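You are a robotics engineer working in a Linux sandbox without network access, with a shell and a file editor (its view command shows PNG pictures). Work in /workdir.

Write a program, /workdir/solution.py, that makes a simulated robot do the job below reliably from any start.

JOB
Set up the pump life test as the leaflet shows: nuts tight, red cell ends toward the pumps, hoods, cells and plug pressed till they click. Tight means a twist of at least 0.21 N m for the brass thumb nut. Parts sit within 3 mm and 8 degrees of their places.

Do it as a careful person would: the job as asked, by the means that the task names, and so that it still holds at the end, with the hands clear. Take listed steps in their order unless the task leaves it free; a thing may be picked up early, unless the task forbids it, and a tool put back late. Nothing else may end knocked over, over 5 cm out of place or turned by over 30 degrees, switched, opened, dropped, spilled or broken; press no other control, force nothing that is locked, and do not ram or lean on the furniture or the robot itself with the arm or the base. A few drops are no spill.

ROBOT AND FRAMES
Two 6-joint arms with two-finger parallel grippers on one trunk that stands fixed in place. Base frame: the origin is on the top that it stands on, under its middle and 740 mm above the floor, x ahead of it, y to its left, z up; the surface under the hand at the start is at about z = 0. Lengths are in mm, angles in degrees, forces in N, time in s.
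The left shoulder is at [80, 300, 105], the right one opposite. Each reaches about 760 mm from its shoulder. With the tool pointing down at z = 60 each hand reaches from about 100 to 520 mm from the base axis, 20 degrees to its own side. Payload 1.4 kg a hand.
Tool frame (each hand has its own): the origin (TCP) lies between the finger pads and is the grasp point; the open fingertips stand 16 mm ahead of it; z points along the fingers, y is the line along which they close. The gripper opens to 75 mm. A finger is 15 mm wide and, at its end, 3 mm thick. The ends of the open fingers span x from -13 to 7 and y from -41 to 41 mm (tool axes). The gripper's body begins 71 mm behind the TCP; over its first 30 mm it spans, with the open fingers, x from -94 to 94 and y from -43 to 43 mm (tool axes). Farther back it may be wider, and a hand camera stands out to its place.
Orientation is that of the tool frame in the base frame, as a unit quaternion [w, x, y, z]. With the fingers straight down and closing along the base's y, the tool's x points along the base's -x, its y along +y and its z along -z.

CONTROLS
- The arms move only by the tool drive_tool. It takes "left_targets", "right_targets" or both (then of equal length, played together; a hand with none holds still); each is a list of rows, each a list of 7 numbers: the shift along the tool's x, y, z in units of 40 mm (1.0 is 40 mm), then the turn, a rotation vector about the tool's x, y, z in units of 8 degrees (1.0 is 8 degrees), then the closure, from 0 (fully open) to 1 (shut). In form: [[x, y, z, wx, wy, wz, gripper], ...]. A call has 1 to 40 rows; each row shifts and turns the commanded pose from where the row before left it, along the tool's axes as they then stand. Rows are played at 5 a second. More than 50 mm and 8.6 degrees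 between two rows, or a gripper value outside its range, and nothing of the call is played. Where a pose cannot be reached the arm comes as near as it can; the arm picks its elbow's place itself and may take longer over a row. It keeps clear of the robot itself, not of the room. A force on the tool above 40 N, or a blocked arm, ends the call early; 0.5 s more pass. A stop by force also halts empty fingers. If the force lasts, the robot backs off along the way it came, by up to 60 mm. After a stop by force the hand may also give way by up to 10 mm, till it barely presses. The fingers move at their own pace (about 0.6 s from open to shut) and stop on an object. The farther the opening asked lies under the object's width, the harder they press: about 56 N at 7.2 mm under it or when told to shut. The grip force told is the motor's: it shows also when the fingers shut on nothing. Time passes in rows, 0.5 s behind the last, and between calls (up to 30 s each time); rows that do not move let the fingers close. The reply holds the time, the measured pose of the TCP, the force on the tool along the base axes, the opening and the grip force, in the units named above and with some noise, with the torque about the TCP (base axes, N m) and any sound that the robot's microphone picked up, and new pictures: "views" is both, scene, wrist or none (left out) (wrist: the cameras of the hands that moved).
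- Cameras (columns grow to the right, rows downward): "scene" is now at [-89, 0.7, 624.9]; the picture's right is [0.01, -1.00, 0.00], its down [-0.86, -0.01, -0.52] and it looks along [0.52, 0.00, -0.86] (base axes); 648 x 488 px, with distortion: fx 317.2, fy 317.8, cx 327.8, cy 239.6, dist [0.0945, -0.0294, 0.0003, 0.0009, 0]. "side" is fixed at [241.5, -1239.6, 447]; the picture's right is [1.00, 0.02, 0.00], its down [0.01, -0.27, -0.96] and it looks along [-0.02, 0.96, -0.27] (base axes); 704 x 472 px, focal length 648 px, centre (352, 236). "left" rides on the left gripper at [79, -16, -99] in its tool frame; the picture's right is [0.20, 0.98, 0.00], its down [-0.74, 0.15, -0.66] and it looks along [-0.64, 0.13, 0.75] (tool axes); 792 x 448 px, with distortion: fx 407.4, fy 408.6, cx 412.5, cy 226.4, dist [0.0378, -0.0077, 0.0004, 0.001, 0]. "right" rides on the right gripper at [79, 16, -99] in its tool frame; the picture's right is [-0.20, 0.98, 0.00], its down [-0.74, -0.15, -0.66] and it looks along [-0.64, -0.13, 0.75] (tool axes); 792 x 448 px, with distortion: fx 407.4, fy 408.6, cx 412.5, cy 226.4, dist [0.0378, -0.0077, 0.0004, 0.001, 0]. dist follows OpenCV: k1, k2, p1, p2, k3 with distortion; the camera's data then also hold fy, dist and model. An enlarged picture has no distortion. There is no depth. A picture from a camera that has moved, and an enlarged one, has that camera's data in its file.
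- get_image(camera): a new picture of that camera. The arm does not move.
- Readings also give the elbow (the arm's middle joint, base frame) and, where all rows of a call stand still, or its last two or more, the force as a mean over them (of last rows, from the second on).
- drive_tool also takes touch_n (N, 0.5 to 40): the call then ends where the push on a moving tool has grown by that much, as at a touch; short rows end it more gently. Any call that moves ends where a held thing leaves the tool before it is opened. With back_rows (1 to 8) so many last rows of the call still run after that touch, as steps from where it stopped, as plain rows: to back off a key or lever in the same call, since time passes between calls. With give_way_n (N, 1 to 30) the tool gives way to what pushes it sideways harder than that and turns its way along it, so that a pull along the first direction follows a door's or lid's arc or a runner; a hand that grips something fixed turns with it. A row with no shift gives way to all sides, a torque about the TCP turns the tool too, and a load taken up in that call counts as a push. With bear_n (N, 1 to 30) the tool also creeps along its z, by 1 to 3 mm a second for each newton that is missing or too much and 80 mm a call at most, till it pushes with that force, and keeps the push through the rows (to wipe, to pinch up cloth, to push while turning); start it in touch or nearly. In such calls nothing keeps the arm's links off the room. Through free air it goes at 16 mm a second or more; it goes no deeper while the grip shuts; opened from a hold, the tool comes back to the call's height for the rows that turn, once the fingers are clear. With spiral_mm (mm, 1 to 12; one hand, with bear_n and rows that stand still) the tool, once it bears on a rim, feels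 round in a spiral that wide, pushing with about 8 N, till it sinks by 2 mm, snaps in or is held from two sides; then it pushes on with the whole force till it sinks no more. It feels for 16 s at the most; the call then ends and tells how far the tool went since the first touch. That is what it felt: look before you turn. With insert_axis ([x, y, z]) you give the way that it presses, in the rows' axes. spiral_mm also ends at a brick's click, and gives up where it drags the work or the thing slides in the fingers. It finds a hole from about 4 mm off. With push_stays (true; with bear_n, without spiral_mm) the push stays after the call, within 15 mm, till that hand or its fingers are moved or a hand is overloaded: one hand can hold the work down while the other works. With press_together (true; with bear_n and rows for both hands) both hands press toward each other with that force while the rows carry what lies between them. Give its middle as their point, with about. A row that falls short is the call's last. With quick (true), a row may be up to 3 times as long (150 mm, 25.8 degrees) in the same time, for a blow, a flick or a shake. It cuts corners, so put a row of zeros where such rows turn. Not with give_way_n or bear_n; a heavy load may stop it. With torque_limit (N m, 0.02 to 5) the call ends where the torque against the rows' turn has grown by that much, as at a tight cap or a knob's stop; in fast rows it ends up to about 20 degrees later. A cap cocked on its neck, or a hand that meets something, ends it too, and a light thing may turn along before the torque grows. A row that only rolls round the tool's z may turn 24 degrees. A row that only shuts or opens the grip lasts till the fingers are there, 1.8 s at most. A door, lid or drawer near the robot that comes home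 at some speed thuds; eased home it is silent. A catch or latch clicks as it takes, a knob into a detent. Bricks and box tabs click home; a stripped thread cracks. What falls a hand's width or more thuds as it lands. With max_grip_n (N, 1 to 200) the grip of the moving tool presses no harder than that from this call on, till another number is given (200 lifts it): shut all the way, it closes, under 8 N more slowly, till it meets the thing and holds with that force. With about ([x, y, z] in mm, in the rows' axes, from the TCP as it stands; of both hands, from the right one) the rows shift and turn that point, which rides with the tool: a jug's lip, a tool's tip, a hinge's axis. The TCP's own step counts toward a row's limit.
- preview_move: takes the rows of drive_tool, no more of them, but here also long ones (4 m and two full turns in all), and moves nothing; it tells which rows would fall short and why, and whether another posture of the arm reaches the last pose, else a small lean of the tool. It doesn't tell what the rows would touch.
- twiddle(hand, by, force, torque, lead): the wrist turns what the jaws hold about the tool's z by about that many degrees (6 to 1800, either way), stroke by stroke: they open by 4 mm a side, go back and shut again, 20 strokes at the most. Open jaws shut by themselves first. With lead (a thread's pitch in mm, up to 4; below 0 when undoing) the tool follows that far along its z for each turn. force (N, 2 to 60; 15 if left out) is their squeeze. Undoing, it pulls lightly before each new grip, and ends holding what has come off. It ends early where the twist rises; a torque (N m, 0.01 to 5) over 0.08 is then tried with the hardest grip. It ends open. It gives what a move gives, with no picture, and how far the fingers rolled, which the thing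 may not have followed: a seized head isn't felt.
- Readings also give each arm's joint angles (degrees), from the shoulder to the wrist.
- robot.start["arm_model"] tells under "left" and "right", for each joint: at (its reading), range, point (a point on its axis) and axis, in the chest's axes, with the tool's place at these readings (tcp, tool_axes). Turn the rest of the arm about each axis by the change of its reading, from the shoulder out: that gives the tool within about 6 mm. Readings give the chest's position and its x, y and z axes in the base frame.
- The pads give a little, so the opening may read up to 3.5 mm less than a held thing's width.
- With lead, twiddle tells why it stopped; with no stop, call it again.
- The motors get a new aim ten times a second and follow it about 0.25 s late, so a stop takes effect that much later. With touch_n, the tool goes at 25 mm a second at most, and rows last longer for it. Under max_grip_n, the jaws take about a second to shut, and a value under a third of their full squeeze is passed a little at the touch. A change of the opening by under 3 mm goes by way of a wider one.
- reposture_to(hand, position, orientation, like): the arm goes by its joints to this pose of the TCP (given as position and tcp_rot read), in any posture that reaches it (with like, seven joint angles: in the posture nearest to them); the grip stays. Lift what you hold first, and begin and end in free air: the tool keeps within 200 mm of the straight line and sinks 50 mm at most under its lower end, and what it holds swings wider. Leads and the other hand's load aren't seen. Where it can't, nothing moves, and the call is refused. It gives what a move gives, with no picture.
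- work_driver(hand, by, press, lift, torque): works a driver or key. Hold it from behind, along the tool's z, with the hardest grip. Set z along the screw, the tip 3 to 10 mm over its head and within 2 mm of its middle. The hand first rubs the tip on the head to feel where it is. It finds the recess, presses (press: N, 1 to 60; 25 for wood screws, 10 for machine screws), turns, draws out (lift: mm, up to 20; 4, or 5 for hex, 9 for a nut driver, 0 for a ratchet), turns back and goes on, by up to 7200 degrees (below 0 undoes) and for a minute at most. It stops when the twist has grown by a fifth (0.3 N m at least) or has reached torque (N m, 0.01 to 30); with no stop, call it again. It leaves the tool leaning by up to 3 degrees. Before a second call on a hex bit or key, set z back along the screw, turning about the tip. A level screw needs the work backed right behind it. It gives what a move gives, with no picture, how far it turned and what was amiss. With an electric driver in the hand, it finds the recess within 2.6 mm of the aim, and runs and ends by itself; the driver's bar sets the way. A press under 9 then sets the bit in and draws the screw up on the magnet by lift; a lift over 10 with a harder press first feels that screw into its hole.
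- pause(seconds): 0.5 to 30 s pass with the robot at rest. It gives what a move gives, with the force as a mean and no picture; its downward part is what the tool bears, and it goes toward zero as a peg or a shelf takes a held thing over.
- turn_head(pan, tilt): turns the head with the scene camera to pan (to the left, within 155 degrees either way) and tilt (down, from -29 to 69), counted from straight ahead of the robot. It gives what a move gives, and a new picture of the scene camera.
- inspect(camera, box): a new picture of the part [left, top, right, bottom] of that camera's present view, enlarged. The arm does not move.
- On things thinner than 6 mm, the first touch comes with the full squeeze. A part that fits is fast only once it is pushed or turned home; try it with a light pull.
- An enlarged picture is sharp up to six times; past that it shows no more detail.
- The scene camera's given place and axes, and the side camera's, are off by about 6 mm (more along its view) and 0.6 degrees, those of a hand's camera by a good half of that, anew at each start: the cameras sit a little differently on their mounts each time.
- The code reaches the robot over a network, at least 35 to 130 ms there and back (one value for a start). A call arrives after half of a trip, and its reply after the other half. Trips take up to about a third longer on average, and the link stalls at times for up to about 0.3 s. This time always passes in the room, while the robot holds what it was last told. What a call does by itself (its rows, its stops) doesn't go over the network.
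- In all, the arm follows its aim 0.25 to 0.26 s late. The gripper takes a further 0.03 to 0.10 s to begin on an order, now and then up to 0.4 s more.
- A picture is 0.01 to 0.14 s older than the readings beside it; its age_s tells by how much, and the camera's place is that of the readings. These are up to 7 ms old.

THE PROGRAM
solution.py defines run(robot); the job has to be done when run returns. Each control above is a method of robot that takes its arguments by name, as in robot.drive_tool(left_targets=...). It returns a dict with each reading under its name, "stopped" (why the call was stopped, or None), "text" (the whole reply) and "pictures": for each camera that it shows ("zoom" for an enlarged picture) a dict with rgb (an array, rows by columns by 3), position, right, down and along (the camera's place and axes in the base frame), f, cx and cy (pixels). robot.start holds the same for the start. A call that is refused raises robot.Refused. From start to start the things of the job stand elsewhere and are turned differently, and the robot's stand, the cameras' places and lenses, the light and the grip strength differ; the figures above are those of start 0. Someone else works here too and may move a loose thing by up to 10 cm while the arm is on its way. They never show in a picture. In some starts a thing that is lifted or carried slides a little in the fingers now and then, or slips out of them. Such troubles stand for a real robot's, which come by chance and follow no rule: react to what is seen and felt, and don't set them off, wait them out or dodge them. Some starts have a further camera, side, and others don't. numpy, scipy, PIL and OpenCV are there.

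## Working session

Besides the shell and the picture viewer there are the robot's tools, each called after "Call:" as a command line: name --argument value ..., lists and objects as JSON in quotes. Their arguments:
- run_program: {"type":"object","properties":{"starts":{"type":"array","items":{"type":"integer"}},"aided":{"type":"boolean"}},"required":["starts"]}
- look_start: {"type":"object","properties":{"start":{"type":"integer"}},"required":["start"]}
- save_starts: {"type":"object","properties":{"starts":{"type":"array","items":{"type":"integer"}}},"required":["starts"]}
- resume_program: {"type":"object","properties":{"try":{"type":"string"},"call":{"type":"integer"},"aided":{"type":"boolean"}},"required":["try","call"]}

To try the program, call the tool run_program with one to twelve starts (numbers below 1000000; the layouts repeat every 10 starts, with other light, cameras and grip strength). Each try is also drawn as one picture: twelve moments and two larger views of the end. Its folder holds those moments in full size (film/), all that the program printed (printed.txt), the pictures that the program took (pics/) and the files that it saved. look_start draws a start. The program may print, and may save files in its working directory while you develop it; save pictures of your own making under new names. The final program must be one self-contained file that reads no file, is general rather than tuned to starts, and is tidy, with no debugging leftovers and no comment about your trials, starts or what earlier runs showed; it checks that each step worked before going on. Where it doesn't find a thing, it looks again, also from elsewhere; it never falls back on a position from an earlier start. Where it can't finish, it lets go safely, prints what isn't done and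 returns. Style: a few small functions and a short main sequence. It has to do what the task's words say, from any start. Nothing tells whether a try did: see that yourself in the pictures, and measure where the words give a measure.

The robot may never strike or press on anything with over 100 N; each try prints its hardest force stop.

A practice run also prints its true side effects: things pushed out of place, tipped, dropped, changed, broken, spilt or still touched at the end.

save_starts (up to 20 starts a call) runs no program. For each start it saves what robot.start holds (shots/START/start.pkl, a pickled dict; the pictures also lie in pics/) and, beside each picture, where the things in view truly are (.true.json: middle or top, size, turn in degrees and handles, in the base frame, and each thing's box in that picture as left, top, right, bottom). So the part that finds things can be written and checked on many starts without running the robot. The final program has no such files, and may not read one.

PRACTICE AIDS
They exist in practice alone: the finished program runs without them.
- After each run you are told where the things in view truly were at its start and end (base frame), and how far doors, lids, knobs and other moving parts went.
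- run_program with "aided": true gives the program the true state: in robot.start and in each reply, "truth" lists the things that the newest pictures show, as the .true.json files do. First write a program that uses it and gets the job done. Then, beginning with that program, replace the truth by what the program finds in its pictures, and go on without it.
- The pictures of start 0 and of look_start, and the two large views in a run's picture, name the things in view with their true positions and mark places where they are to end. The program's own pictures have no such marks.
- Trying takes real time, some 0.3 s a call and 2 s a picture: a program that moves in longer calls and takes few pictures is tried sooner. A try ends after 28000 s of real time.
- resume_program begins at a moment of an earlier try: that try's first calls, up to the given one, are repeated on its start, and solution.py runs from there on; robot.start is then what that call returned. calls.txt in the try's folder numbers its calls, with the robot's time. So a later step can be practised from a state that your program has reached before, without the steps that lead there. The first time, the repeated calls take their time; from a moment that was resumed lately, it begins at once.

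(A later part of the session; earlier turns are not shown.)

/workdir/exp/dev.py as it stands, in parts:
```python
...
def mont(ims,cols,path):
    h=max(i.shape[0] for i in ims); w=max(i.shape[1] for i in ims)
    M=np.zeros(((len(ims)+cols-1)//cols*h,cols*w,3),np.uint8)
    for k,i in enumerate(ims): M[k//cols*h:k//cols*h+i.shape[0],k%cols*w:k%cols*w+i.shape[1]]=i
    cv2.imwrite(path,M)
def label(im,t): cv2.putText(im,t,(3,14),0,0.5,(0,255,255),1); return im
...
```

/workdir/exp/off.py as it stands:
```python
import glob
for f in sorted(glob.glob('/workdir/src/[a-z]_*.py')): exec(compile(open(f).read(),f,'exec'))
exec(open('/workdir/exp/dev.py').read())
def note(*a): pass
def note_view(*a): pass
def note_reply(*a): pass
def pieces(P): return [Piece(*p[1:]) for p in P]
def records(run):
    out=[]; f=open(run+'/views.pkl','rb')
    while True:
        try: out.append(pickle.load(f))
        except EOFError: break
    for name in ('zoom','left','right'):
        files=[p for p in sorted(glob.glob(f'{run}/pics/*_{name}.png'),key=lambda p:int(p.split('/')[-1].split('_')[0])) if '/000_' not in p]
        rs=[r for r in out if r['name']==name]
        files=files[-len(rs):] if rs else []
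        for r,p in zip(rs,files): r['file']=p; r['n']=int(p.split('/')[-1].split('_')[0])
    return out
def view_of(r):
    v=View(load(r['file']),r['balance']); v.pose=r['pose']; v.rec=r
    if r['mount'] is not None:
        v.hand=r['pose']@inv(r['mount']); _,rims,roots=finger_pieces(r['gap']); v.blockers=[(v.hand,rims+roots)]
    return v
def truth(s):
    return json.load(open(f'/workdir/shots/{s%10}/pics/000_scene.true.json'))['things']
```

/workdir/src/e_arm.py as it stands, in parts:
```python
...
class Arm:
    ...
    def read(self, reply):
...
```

Call:
run_program --starts '[100,101,102,103,104,105,106,107,108,109,112,117]'

```text
start 100: the program ran to its end; ended at 7 s after 9 calls; force stops 0; side effects: none; picture: runs/008_start100/film.png
truly, at the start (base frame, mm): clamp bar middle [470.0, -3.0, 20.0], turned -89.0 degrees; contact socket middle [166.0, 268.0, 13.0], turned -88.0 degrees; green-banded pump middle [390.0, 275.0, 55.0], turned -90.0 degrees; contact socket middle [151.0, 137.0, 13.0], turned -119.0 degrees; green-banded pump middle [450.0, 275.0, 55.0], turned -20.0 degrees; contact socket middle [300.0, 299.0, 13.0], turned -96.0 degrees; green-banded pump middle [390.0, 215.0, 55.0], turned 50.0 degrees; contact socket middle [294.0, 186.0, 13.0], turned -80.0 degrees; green-banded pump middle [450.0, 215.0, 55.0], turned 120.0 degrees; blue battery cell middle [450.0, -198.0, 13.0], turned -90.0 degrees; mist hood middle [119.0, -139.0, 25.0], turned -59.0 degrees; blue battery cell middle [450.0, -244.0, 13.0], turned 90.0 degrees; mist hood middle [174.0, -175.0, 25.0], turned -73.0 degrees; blue battery cell middle [450.0, -290.0, 13.0], turned 90.0 degrees; mist hood middle [288.0, -196.0, 25.0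], turned -112.0 degrees; blue battery cell middle [450.0, -336.0, 13.0], turned -90.0 degrees
truly, at the end (base frame, mm): clamp bar middle [470.0, -3.0, 20.0], turned -89.0 degrees; contact socket middle [166.0, 268.0, 13.0], turned -88.0 degrees; green-banded pump middle [390.0, 275.0, 55.0], turned -90.0 degrees; contact socket middle [151.0, 137.0, 13.0], turned -119.0 degrees; green-banded pump middle [450.0, 275.0, 55.0], turned -20.0 degrees; contact socket middle [300.0, 299.0, 13.0], turned -96.0 degrees; green-banded pump middle [390.0, 215.0, 55.0], turned 50.0 degrees; contact socket middle [294.0, 186.0, 13.0], turned -80.0 degrees; green-banded pump middle [450.0, 215.0, 55.0], turned 120.0 degrees; blue battery cell middle [450.0, -198.0, 13.0], turned -90.0 degrees; mist hood middle [119.0, -139.0, 25.0], turned -59.0 degrees; blue battery cell middle [450.0, -244.0, 13.0], turned 90.0 degrees; mist hood middle [174.0, -175.0, 25.0], turned -73.0 degrees; blue battery cell middle [450.0, -290.0, 13.0], turned 90.0 degrees; mist hood middle [288.0, -196.0, 25.0], turned -112.0 degrees; blue battery cell middle [450.0, -336.0, 13.0], turned -90.0 degrees

start 101: the program ran to its end; ended at 7 s after 9 calls; force stops 0; side effects: none; picture: runs/008_start101/film.png
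truly, at the start (base frame, mm): clamp bar middle [420.0, 45.0, 20.0], turned -90.0 degrees; contact socket middle [137.0, 330.0, 13.0], turned -82.0 degrees; green-banded pump middle [340.0, 325.0, 55.0], turned -90.0 degrees; contact socket middle [131.0, 213.0, 13.0], turned -100.0 degrees; green-banded pump middle [400.0, 325.0, 55.0], turned -20.0 degrees; contact socket middle [194.0, 246.0, 13.0], turned -68.0 degrees; green-banded pump middle [340.0, 265.0, 55.0], turned 50.0 degrees; contact socket middle [267.0, 269.0, 13.0], turned -95.0 degrees; green-banded pump middle [400.0, 265.0, 55.0], turned 120.0 degrees; blue battery cell middle [400.0, -148.0, 13.0], turned -90.0 degrees; mist hood middle [148.0, -124.0, 25.0], turned -82.0 degrees; blue battery cell middle [400.0, -194.0, 13.0], turned 90.0 degrees; mist hood middle [151.0, -254.0, 25.0], turned -53.0 degrees; blue battery cell middle [403.0, -255.0, 13.0], turned 90.0 degrees; mist hood middle [154.0, -180.0, 25.0], turned -86.0 degrees; blue battery cell middle [400.0, -286.0, 13.0], turned -90.0 degrees
truly, at the end (base frame, mm): clamp bar middle [420.0, 45.0, 20.0], turned -90.0 degrees; contact socket middle [137.0, 330.0, 13.0], turned -82.0 degrees; green-banded pump middle [340.0, 325.0, 55.0], turned -90.0 degrees; contact socket middle [131.0, 213.0, 13.0], turned -100.0 degrees; green-banded pump middle [400.0, 325.0, 55.0], turned -20.0 degrees; contact socket middle [194.0, 246.0, 13.0], turned -68.0 degrees; green-banded pump middle [340.0, 265.0, 55.0], turned 50.0 degrees; contact socket middle [267.0, 269.0, 13.0], turned -95.0 degrees; green-banded pump middle [400.0, 265.0, 55.0], turned 120.0 degrees; blue battery cell middle [400.0, -148.0, 13.0], turned -90.0 degrees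; mist hood middle [148.0, -124.0, 25.0], turned -82.0 degrees; blue battery cell middle [400.0, -194.0, 13.0], turned 90.0 degrees; mist hood middle [151.0, -254.0, 25.0], turned -53.0 degrees; blue battery cell middle [403.0, -255.0, 13.0], turned 90.0 degrees; mist hood middle [154.0, -180.0, 25.0], turned -86.0 degrees; blue battery cell middle [400.0, -286.0, 13.0], turned -90.0 degrees

start 102: the program ran to its end; ended at 7 s after 9 calls; force stops 0; side effects: none; picture: runs/008_start102/film.png
truly, at the start (base frame, mm): clamp bar middle [470.0, -5.0, 20.0], turned -90.0 degrees; contact socket middle [150.0, 241.0, 13.0], turned -88.0 degrees; green-banded pump middle [390.0, 275.0, 55.0], turned -90.0 degrees; contact socket middle [156.0, 110.0, 13.0], turned -78.0 degrees; green-banded pump middle [450.0, 275.0, 55.0], turned -20.0 degrees; contact socket middle [277.0, 271.0, 13.0], turned -68.0 degrees; green-banded pump middle [390.0, 215.0, 55.0], turned 50.0 degrees; contact socket middle [291.0, 204.0, 13.0], turned -85.0 degrees; green-banded pump middle [450.0, 215.0, 55.0], turned 120.0 degrees; blue battery cell middle [450.0, -198.0, 13.0], turned -90.0 degrees; mist hood middle [181.0, -186.0, 25.0], turned -56.0 degrees; blue battery cell middle [450.0, -244.0, 13.0], turned 90.0 degrees; mist hood middle [238.0, -269.0, 25.0], turned -76.0 degrees; blue battery cell middle [457.0, -275.0, 13.0], turned 90.0 degrees; mist hood middle [351.0, -194.0, 25.0], turned -92.0 degrees; blue battery cell middle [439.0, -336.0, 13.0], turned -91.0 degrees
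truly, at the end (base frame, mm): clamp bar middle [470.0, -5.0, 20.0], turned -90.0 degrees; contact socket middle [150.0, 241.0, 13.0], turned -88.0 degrees; green-banded pump middle [390.0, 275.0, 55.0], turned -90.0 degrees; contact socket middle [156.0, 110.0, 13.0], turned -78.0 degrees; green-banded pump middle [450.0, 275.0, 55.0], turned -20.0 degrees; contact socket middle [277.0, 271.0, 13.0], turned -68.0 degrees; green-banded pump middle [390.0, 215.0, 55.0], turned 50.0 degrees; contact socket middle [291.0, 204.0, 13.0], turned -85.0 degrees; green-banded pump middle [450.0, 215.0, 55.0], turned 120.0 degrees; blue battery cell middle [450.0, -198.0, 13.0], turned -90.0 degrees; mist hood middle [181.0, -186.0, 25.0], turned -56.0 degrees; blue battery cell middle [450.0, -244.0, 13.0], turned 90.0 degrees; mist hood middle [238.0, -269.0, 25.0], turned -76.0 degrees; blue battery cell middle [457.0, -275.0, 13.0], turned 90.0 degrees; mist hood middle [351.0, -194.0, 25.0], turned -92.0 degrees; blue battery cell middle [439.0, -336.0, 13.0], turned -91.0 degrees

start 103: the program ran to its end; ended at 7 s after 9 calls; force stops 0; side effects: none; picture: runs/008_start103/film.png
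truly, at the start (base frame, mm): clamp bar middle [473.0, -3.0, 20.0], turned -90.0 degrees; contact socket middle [155.0, 184.0, 13.0], turned -80.0 degrees; green-banded pump middle [390.0, 275.0, 55.0], turned -90.0 degrees; contact socket middle [154.0, 97.0, 13.0], turned -81.0 degrees; green-banded pump middle [450.0, 275.0, 55.0], turned -20.0 degrees; contact socket middle [196.0, 301.0, 13.0], turned -113.0 degrees; green-banded pump middle [390.0, 215.0, 55.0], turned 50.0 degrees; contact socket middle [236.0, 228.0, 13.0], turned -100.0 degrees; green-banded pump middle [450.0, 215.0, 55.0], turned 120.0 degrees; blue battery cell middle [450.0, -198.0, 13.0], turned -90.0 degrees; mist hood middle [155.0, -158.0, 25.0], turned -51.0 degrees; blue battery cell middle [437.0, -259.0, 13.0], turned 89.0 degrees; mist hood middle [245.0, -293.0, 25.0], turned -64.0 degrees; blue battery cell middle [450.0, -290.0, 13.0], turned 90.0 degrees; mist hood middle [378.0, -214.0, 25.0], turned -86.0 degrees; blue battery cell middle [450.0, -336.0, 13.0], turned -90.0 degrees
truly, at the end (base frame, mm): clamp bar middle [473.0, -3.0, 20.0], turned -90.0 degrees; contact socket middle [155.0, 184.0, 13.0], turned -80.0 degrees; green-banded pump middle [390.0, 275.0, 55.0], turned -90.0 degrees; contact socket middle [154.0, 97.0, 13.0], turned -81.0 degrees; green-banded pump middle [450.0, 275.0, 55.0], turned -20.0 degrees; contact socket middle [196.0, 301.0, 13.0], turned -113.0 degrees; green-banded pump middle [390.0, 215.0, 55.0], turned 50.0 degrees; contact socket middle [236.0, 228.0, 13.0], turned -100.0 degrees; green-banded pump middle [450.0, 215.0, 55.0], turned 120.0 degrees; blue battery cell middle [450.0, -198.0, 13.0], turned -90.0 degrees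; mist hood middle [155.0, -158.0, 25.0], turned -51.0 degrees; blue battery cell middle [437.0, -259.0, 13.0], turned 89.0 degrees; mist hood middle [245.0, -293.0, 25.0], turned -64.0 degrees; blue battery cell middle [450.0, -290.0, 13.0], turned 90.0 degrees; mist hood middle [378.0, -214.0, 25.0], turned -86.0 degrees; blue battery cell middle [450.0, -336.0, 13.0], turned -90.0 degrees

start 104: the program ran to its end; ended at 7 s after 9 calls; force stops 0; side effects: none; picture: runs/008_start104/film.png
truly, at the start (base frame, mm): clamp bar middle [420.0, 45.0, 20.0], turned -90.0 degrees; contact socket middle [200.0, 329.0, 13.0], turned -85.0 degrees; green-banded pump middle [340.0, 325.0, 55.0], turned -90.0 degrees; contact socket middle [115.0, 199.0, 13.0], turned -104.0 degrees; green-banded pump middle [400.0, 325.0, 55.0], turned -20.0 degrees; contact socket middle [198.0, 267.0, 13.0], turned -125.0 degrees; green-banded pump middle [340.0, 265.0, 55.0], turned 50.0 degrees; contact socket middle [273.0, 301.0, 13.0], turned -91.0 degrees; green-banded pump middle [400.0, 265.0, 55.0], turned 120.0 degrees; blue battery cell middle [400.0, -148.0, 13.0], turned -90.0 degrees; mist hood middle [104.0, -43.0, 25.0], turned -104.0 degrees; blue battery cell middle [400.0, -194.0, 13.0], turned 90.0 degrees; mist hood middle [90.0, -123.0, 25.0], turned -95.0 degrees; blue battery cell middle [400.0, -240.0, 13.0], turned 90.0 degrees; mist hood middle [181.0, -149.0, 25.0], turned -62.0 degrees; blue battery cell middle [399.0, -286.0, 13.0], turned -91.0 degrees
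truly, at the end (base frame, mm): clamp bar middle [420.0, 45.0, 20.0], turned -90.0 degrees; contact socket middle [200.0, 329.0, 13.0], turned -85.0 degrees; green-banded pump middle [340.0, 325.0, 55.0], turned -90.0 degrees; contact socket middle [115.0, 199.0, 13.0], turned -104.0 degrees; green-banded pump middle [400.0, 325.0, 55.0], turned -20.0 degrees; contact socket middle [198.0, 267.0, 13.0], turned -125.0 degrees; green-banded pump middle [340.0, 265.0, 55.0], turned 50.0 degrees; contact socket middle [273.0, 301.0, 13.0], turned -91.0 degrees; green-banded pump middle [400.0, 265.0, 55.0], turned 120.0 degrees; blue battery cell middle [400.0, -148.0, 13.0], turned -90.0 degrees; mist hood middle [104.0, -43.0, 25.0], turned -104.0 degrees; blue battery cell middle [400.0, -194.0, 13.0], turned 90.0 degrees; mist hood middle [90.0, -123.0, 25.0], turned -95.0 degrees; blue battery cell middle [400.0, -240.0, 13.0], turned 90.0 degrees; mist hood middle [181.0, -149.0, 25.0], turned -62.0 degrees; blue battery cell middle [399.0, -286.0, 13.0], turned -91.0 degrees

start 105: the program ran to its end; ended at 7 s after 9 calls; force stops 0; side effects: none; picture: runs/008_start105/film.png
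truly, at the start (base frame, mm): clamp bar middle [470.0, 45.0, 20.0], turned -90.0 degrees; contact socket middle [154.0, 260.0, 13.0], turned -80.0 degrees; green-banded pump middle [390.0, 325.0, 55.0], turned -90.0 degrees; contact socket middle [178.0, 147.0, 13.0], turned -76.0 degrees; green-banded pump middle [450.0, 325.0, 55.0], turned -20.0 degrees; contact socket middle [222.0, 313.0, 13.0], turned -51.0 degrees; green-banded pump middle [390.0, 265.0, 55.0], turned 50.0 degrees; contact socket middle [294.0, 294.0, 13.0], turned -68.0 degrees; green-banded pump middle [450.0, 265.0, 55.0], turned 120.0 degrees; blue battery cell middle [450.0, -148.0, 13.0], turned -90.0 degrees; mist hood middle [109.0, -60.0, 25.0], turned -58.0 degrees; blue battery cell middle [451.0, -213.0, 13.0], turned 90.0 degrees; mist hood middle [127.0, -223.0, 25.0], turned -59.0 degrees; blue battery cell middle [450.0, -240.0, 13.0], turned 90.0 degrees; mist hood middle [360.0, -166.0, 25.0], turned -68.0 degrees; blue battery cell middle [450.0, -286.0, 13.0], turned -90.0 degrees
truly, at the end (base frame, mm): clamp bar middle [470.0, 45.0, 20.0], turned -90.0 degrees; contact socket middle [154.0, 260.0, 13.0], turned -80.0 degrees; green-banded pump middle [390.0, 325.0, 55.0], turned -90.0 degrees; contact socket middle [178.0, 147.0, 13.0], turned -76.0 degrees; green-banded pump middle [450.0, 325.0, 55.0], turned -20.0 degrees; contact socket middle [222.0, 313.0, 13.0], turned -51.0 degrees; green-banded pump middle [390.0, 265.0, 55.0], turned 50.0 degrees; contact socket middle [294.0, 294.0, 13.0], turned -68.0 degrees; green-banded pump middle [450.0, 265.0, 55.0], turned 120.0 degrees; blue battery cell middle [450.0, -148.0, 13.0], turned -90.0 degrees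; mist hood middle [109.0, -60.0, 25.0], turned -58.0 degrees; blue battery cell middle [451.0, -213.0, 13.0], turned 90.0 degrees; mist hood middle [127.0, -223.0, 25.0], turned -59.0 degrees; blue battery cell middle [450.0, -240.0, 13.0], turned 90.0 degrees; mist hood middle [360.0, -166.0, 25.0], turned -68.0 degrees; blue battery cell middle [450.0, -286.0, 13.0], turned -90.0 degrees

start 106: the program ran to its end; ended at 7 s after 9 calls; force stops 0; side effects: none; picture: runs/008_start106/film.png
truly, at the start (base frame, mm): clamp bar middle [470.0, -5.0, 20.0], turned -90.0 degrees; contact socket middle [165.0, 239.0, 13.0], turned -95.0 degrees; green-banded pump middle [390.0, 275.0, 55.0], turned -90.0 degrees; contact socket middle [115.0, 79.0, 13.0], turned -99.0 degrees; green-banded pump middle [450.0, 275.0, 55.0], turned -20.0 degrees; contact socket middle [234.0, 282.0, 13.0], turned -62.0 degrees; green-banded pump middle [390.0, 215.0, 55.0], turned 50.0 degrees; contact socket middle [260.0, 195.0, 13.0], turned -126.0 degrees; green-banded pump middle [450.0, 215.0, 55.0], turned 120.0 degrees; blue battery cell middle [450.0, -198.0, 13.0], turned -90.0 degrees; mist hood middle [163.0, -139.0, 25.0], turned -107.0 degrees; blue battery cell middle [450.0, -244.0, 13.0], turned 90.0 degrees; mist hood middle [119.0, -206.0, 25.0], turned -96.0 degrees; blue battery cell middle [450.0, -305.0, 13.0], turned 90.0 degrees; mist hood middle [238.0, -231.0, 25.0], turned -85.0 degrees; blue battery cell middle [450.0, -336.0, 13.0], turned -90.0 degrees
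truly, at the end (base frame, mm): clamp bar middle [470.0, -5.0, 20.0], turned -90.0 degrees; contact socket middle [165.0, 239.0, 13.0], turned -95.0 degrees; green-banded pump middle [390.0, 275.0, 55.0], turned -90.0 degrees; contact socket middle [115.0, 79.0, 13.0], turned -99.0 degrees; green-banded pump middle [450.0, 275.0, 55.0], turned -20.0 degrees; contact socket middle [234.0, 282.0, 13.0], turned -62.0 degrees; green-banded pump middle [390.0, 215.0, 55.0], turned 50.0 degrees; contact socket middle [260.0, 195.0, 13.0], turned -126.0 degrees; green-banded pump middle [450.0, 215.0, 55.0], turned 120.0 degrees; blue battery cell middle [450.0, -198.0, 13.0], turned -90.0 degrees; mist hood middle [163.0, -139.0, 25.0], turned -107.0 degrees; blue battery cell middle [450.0, -244.0, 13.0], turned 90.0 degrees; mist hood middle [119.0, -206.0, 25.0], turned -96.0 degrees; blue battery cell middle [450.0, -305.0, 13.0], turned 90.0 degrees; mist hood middle [238.0, -231.0, 25.0], turned -85.0 degrees; blue battery cell middle [450.0, -336.0, 13.0], turned -90.0 degrees

start 107: the program ran to its end; ended at 7 s after 9 calls; force stops 0; side effects: none; picture: runs/008_start107/film.png
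truly, at the start (base frame, mm): clamp bar middle [470.0, -5.0, 20.0], turned -90.0 degrees; contact socket middle [168.0, 270.0, 13.0], turned -96.0 degrees; green-banded pump middle [390.0, 275.0, 55.0], turned -90.0 degrees; contact socket middle [177.0, 146.0, 13.0], turned -78.0 degrees; green-banded pump middle [450.0, 275.0, 55.0], turned -20.0 degrees; contact socket middle [222.0, 250.0, 13.0], turned -79.0 degrees; green-banded pump middle [390.0, 215.0, 55.0], turned 50.0 degrees; contact socket middle [294.0, 246.0, 13.0], turned -72.0 degrees; green-banded pump middle [450.0, 215.0, 55.0], turned 120.0 degrees; blue battery cell middle [450.0, -198.0, 13.0], turned -90.0 degrees; mist hood middle [138.0, -160.0, 25.0], turned -110.0 degrees; blue battery cell middle [450.0, -244.0, 13.0], turned 90.0 degrees; mist hood middle [226.0, -219.0, 25.0], turned -98.0 degrees; blue battery cell middle [450.0, -290.0, 13.0], turned 90.0 degrees; mist hood middle [284.0, -222.0, 25.0], turned -102.0 degrees; blue battery cell middle [450.0, -336.0, 13.0], turned -90.0 degrees
truly, at the end (base frame, mm): clamp bar middle [470.0, -5.0, 20.0], turned -90.0 degrees; contact socket middle [168.0, 270.0, 13.0], turned -96.0 degrees; green-banded pump middle [390.0, 275.0, 55.0], turned -90.0 degrees; contact socket middle [177.0, 146.0, 13.0], turned -78.0 degrees; green-banded pump middle [450.0, 275.0, 55.0], turned -20.0 degrees; contact socket middle [222.0, 250.0, 13.0], turned -79.0 degrees; green-banded pump middle [390.0, 215.0, 55.0], turned 50.0 degrees; contact socket middle [294.0, 246.0, 13.0], turned -72.0 degrees; green-banded pump middle [450.0, 215.0, 55.0], turned 120.0 degrees; blue battery cell middle [450.0, -198.0, 13.0], turned -90.0 degrees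; mist hood middle [138.0, -160.0, 25.0], turned -110.0 degrees; blue battery cell middle [450.0, -244.0, 13.0], turned 90.0 degrees; mist hood middle [226.0, -219.0, 25.0], turned -98.0 degrees; blue battery cell middle [450.0, -290.0, 13.0], turned 90.0 degrees; mist hood middle [284.0, -222.0, 25.0], turned -102.0 degrees; blue battery cell middle [450.0, -336.0, 13.0], turned -90.0 degrees

start 108: the program ran to its end; ended at 7 s after 9 calls; force stops 0; side effects: none; picture: runs/008_start108/film.png
truly, at the start (base frame, mm): clamp bar middle [470.0, -5.0, 20.0], turned -90.0 degrees; contact socket middle [150.0, 264.0, 13.0], turned -109.0 degrees; green-banded pump middle [390.0, 275.0, 55.0], turned -90.0 degrees; contact socket middle [219.0, 189.0, 13.0], turned -82.0 degrees; green-banded pump middle [450.0, 275.0, 55.0], turned -20.0 degrees; contact socket middle [293.0, 276.0, 13.0], turned -98.0 degrees; green-banded pump middle [390.0, 215.0, 55.0], turned 50.0 degrees; contact socket middle [321.0, 211.0, 13.0], turned -77.0 degrees; green-banded pump middle [450.0, 215.0, 55.0], turned 120.0 degrees; blue battery cell middle [450.0, -198.0, 13.0], turned -90.0 degrees; mist hood middle [198.0, -207.0, 25.0], turned -117.0 degrees; blue battery cell middle [450.0, -244.0, 13.0], turned 90.0 degrees; mist hood middle [345.0, -325.0, 25.0], turned -62.0 degrees; blue battery cell middle [450.0, -290.0, 13.0], turned 90.0 degrees; mist hood middle [272.0, -223.0, 25.0], turned -97.0 degrees; blue battery cell middle [450.0, -336.0, 13.0], turned -90.0 degrees
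truly, at the end (base frame, mm): clamp bar middle [470.0, -5.0, 20.0], turned -90.0 degrees; contact socket middle [150.0, 264.0, 13.0], turned -109.0 degrees; green-banded pump middle [390.0, 275.0, 55.0], turned -90.0 degrees; contact socket middle [219.0, 189.0, 13.0], turned -82.0 degrees; green-banded pump middle [450.0, 275.0, 55.0], turned -20.0 degrees; contact socket middle [293.0, 276.0, 13.0], turned -98.0 degrees; green-banded pump middle [390.0, 215.0, 55.0], turned 50.0 degrees; contact socket middle [321.0, 211.0, 13.0], turned -77.0 degrees; green-banded pump middle [450.0, 215.0, 55.0], turned 120.0 degrees; blue battery cell middle [450.0, -198.0, 13.0], turned -90.0 degrees; mist hood middle [198.0, -207.0, 25.0], turned -117.0 degrees; blue battery cell middle [450.0, -244.0, 13.0], turned 90.0 degrees; mist hood middle [345.0, -325.0, 25.0], turned -62.0 degrees; blue battery cell middle [450.0, -290.0, 13.0], turned 90.0 degrees; mist hood middle [272.0, -223.0, 25.0], turned -97.0 degrees; blue battery cell middle [450.0, -336.0, 13.0], turned -90.0 degrees

start 109: the program ran to its end; ended at 7 s after 9 calls; force stops 0; side effects: none; picture: runs/008_start109/film.png
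truly, at the start (base frame, mm): clamp bar middle [470.0, -5.0, 20.0], turned -90.0 degrees; contact socket middle [305.0, 333.0, 13.0], turned -81.0 degrees; green-banded pump middle [390.0, 275.0, 55.0], turned -90.0 degrees; contact socket middle [253.0, 195.0, 13.0], turned -67.0 degrees; green-banded pump middle [450.0, 275.0, 55.0], turned -20.0 degrees; contact socket middle [249.0, 300.0, 13.0], turned -108.0 degrees; green-banded pump middle [390.0, 215.0, 55.0], turned 50.0 degrees; contact socket middle [185.0, 210.0, 13.0], turned -54.0 degrees; green-banded pump middle [450.0, 215.0, 55.0], turned 120.0 degrees; blue battery cell middle [450.0, -198.0, 13.0], turned -90.0 degrees; mist hood middle [184.0, -155.0, 25.0], turned -104.0 degrees; blue battery cell middle [450.0, -244.0, 13.0], turned 90.0 degrees; mist hood middle [245.0, -215.0, 25.0], turned -106.0 degrees; blue battery cell middle [450.0, -290.0, 13.0], turned 90.0 degrees; mist hood middle [300.0, -213.0, 25.0], turned -73.0 degrees; blue battery cell middle [450.0, -336.0, 13.0], turned -90.0 degrees
truly, at the end (base frame, mm): clamp bar middle [470.0, -5.0, 20.0], turned -90.0 degrees; contact socket middle [305.0, 333.0, 13.0], turned -81.0 degrees; green-banded pump middle [390.0, 275.0, 55.0], turned -90.0 degrees; contact socket middle [253.0, 195.0, 13.0], turned -67.0 degrees; green-banded pump middle [450.0, 275.0, 55.0], turned -20.0 degrees; contact socket middle [249.0, 300.0, 13.0], turned -108.0 degrees; green-banded pump middle [390.0, 215.0, 55.0], turned 50.0 degrees; contact socket middle [185.0, 210.0, 13.0], turned -54.0 degrees; green-banded pump middle [450.0, 215.0, 55.0], turned 120.0 degrees; blue battery cell middle [450.0, -198.0, 13.0], turned -90.0 degrees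; mist hood middle [184.0, -155.0, 25.0], turned -104.0 degrees; blue battery cell middle [450.0, -244.0, 13.0], turned 90.0 degrees; mist hood middle [245.0, -215.0, 25.0], turned -106.0 degrees; blue battery cell middle [450.0, -290.0, 13.0], turned 90.0 degrees; mist hood middle [300.0, -213.0, 25.0], turned -73.0 degrees; blue battery cell middle [450.0, -336.0, 13.0], turned -90.0 degrees

start 112: the program ran to its end; ended at 7 s after 9 calls; force stops 0; side effects: none; picture: runs/008_start112/film.png
truly, at the start (base frame, mm): clamp bar middle [470.0, -5.0, 20.0], turned -90.0 degrees; contact socket middle [150.0, 241.0, 13.0], turned -88.0 degrees; green-banded pump middle [390.0, 275.0, 55.0], turned -90.0 degrees; contact socket middle [156.0, 110.0, 13.0], turned -78.0 degrees; green-banded pump middle [450.0, 275.0, 55.0], turned -20.0 degrees; contact socket middle [277.0, 271.0, 13.0], turned -68.0 degrees; green-banded pump middle [390.0, 215.0, 55.0], turned 50.0 degrees; contact socket middle [291.0, 204.0, 13.0], turned -85.0 degrees; green-banded pump middle [450.0, 215.0, 55.0], turned 120.0 degrees; blue battery cell middle [450.0, -198.0, 13.0], turned -90.0 degrees; mist hood middle [181.0, -186.0, 25.0], turned -56.0 degrees; blue battery cell middle [450.0, -244.0, 13.0], turned 90.0 degrees; mist hood middle [238.0, -269.0, 25.0], turned -76.0 degrees; blue battery cell middle [457.0, -275.0, 13.0], turned 90.0 degrees; mist hood middle [351.0, -194.0, 25.0], turned -92.0 degrees; blue battery cell middle [439.0, -336.0, 13.0], turned -91.0 degrees
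truly, at the end (base frame, mm): clamp bar middle [470.0, -5.0, 20.0], turned -90.0 degrees; contact socket middle [150.0, 241.0, 13.0], turned -88.0 degrees; green-banded pump middle [390.0, 275.0, 55.0], turned -90.0 degrees; contact socket middle [156.0, 110.0, 13.0], turned -78.0 degrees; green-banded pump middle [450.0, 275.0, 55.0], turned -20.0 degrees; contact socket middle [277.0, 271.0, 13.0], turned -68.0 degrees; green-banded pump middle [390.0, 215.0, 55.0], turned 50.0 degrees; contact socket middle [291.0, 204.0, 13.0], turned -85.0 degrees; green-banded pump middle [450.0, 215.0, 55.0], turned 120.0 degrees; blue battery cell middle [450.0, -198.0, 13.0], turned -90.0 degrees; mist hood middle [181.0, -186.0, 25.0], turned -56.0 degrees; blue battery cell middle [450.0, -244.0, 13.0], turned 90.0 degrees; mist hood middle [238.0, -269.0, 25.0], turned -76.0 degrees; blue battery cell middle [457.0, -275.0, 13.0], turned 90.0 degrees; mist hood middle [351.0, -194.0, 25.0], turned -92.0 degrees; blue battery cell middle [439.0, -336.0, 13.0], turned -91.0 degrees

start 117: the program ran to its end; ended at 8 s after 9 calls; force stops 0; side effects: none; picture: runs/008_start117/film.png
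truly, at the start (base frame, mm): clamp bar middle [470.0, -5.0, 20.0], turned -90.0 degrees; contact socket middle [168.0, 270.0, 13.0], turned -96.0 degrees; green-banded pump middle [390.0, 275.0, 55.0], turned -90.0 degrees; contact socket middle [177.0, 146.0, 13.0], turned -78.0 degrees; green-banded pump middle [450.0, 275.0, 55.0], turned -20.0 degrees; contact socket middle [222.0, 250.0, 13.0], turned -79.0 degrees; green-banded pump middle [390.0, 215.0, 55.0], turned 50.0 degrees; contact socket middle [294.0, 246.0, 13.0], turned -72.0 degrees; green-banded pump middle [450.0, 215.0, 55.0], turned 120.0 degrees; blue battery cell middle [450.0, -198.0, 13.0], turned -90.0 degrees; mist hood middle [138.0, -160.0, 25.0], turned -110.0 degrees; blue battery cell middle [450.0, -244.0, 13.0], turned 90.0 degrees; mist hood middle [226.0, -219.0, 25.0], turned -98.0 degrees; blue battery cell middle [450.0, -290.0, 13.0], turned 90.0 degrees; mist hood middle [284.0, -222.0, 25.0], turned -102.0 degrees; blue battery cell middle [450.0, -336.0, 13.0], turned -90.0 degrees
truly, at the end (base frame, mm): clamp bar middle [470.0, -5.0, 20.0], turned -90.0 degrees; contact socket middle [168.0, 270.0, 13.0], turned -96.0 degrees; green-banded pump middle [390.0, 275.0, 55.0], turned -90.0 degrees; contact socket middle [177.0, 146.0, 13.0], turned -78.0 degrees; green-banded pump middle [450.0, 275.0, 55.0], turned -20.0 degrees; contact socket middle [222.0, 250.0, 13.0], turned -79.0 degrees; green-banded pump middle [390.0, 215.0, 55.0], turned 50.0 degrees; contact socket middle [294.0, 246.0, 13.0], turned -72.0 degrees; green-banded pump middle [450.0, 215.0, 55.0], turned 120.0 degrees; blue battery cell middle [450.0, -198.0, 13.0], turned -90.0 degrees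; mist hood middle [138.0, -160.0, 25.0], turned -110.0 degrees; blue battery cell middle [450.0, -244.0, 13.0], turned 90.0 degrees; mist hood middle [226.0, -219.0, 25.0], turned -98.0 degrees; blue battery cell middle [450.0, -290.0, 13.0], turned 90.0 degrees; mist hood middle [284.0, -222.0, 25.0], turned -102.0 degrees; blue battery cell middle [450.0, -336.0, 13.0], turned -90.0 degrees
```

```bash
cd /workdir && python3 - <<'E'
exec(open('/workdir/exp/off.py').read())
ims=[]
for s in (101,102,103,104,105,106,107,108,109,117):
    rs=records(f'runs/008_start{s}')
    for r in rs[2:4]:
        v=view_of(r); ims.append(label(cv2.resize(np.clip(v.rgb[:,:,::-1],0,255).astype(np.uint8),None,fx=.65,fy=.65,interpolation=cv2.INTER_AREA),str(s)))
mont(ims,4,'tmp/m1.png')
E
```

```text
(no output)
```

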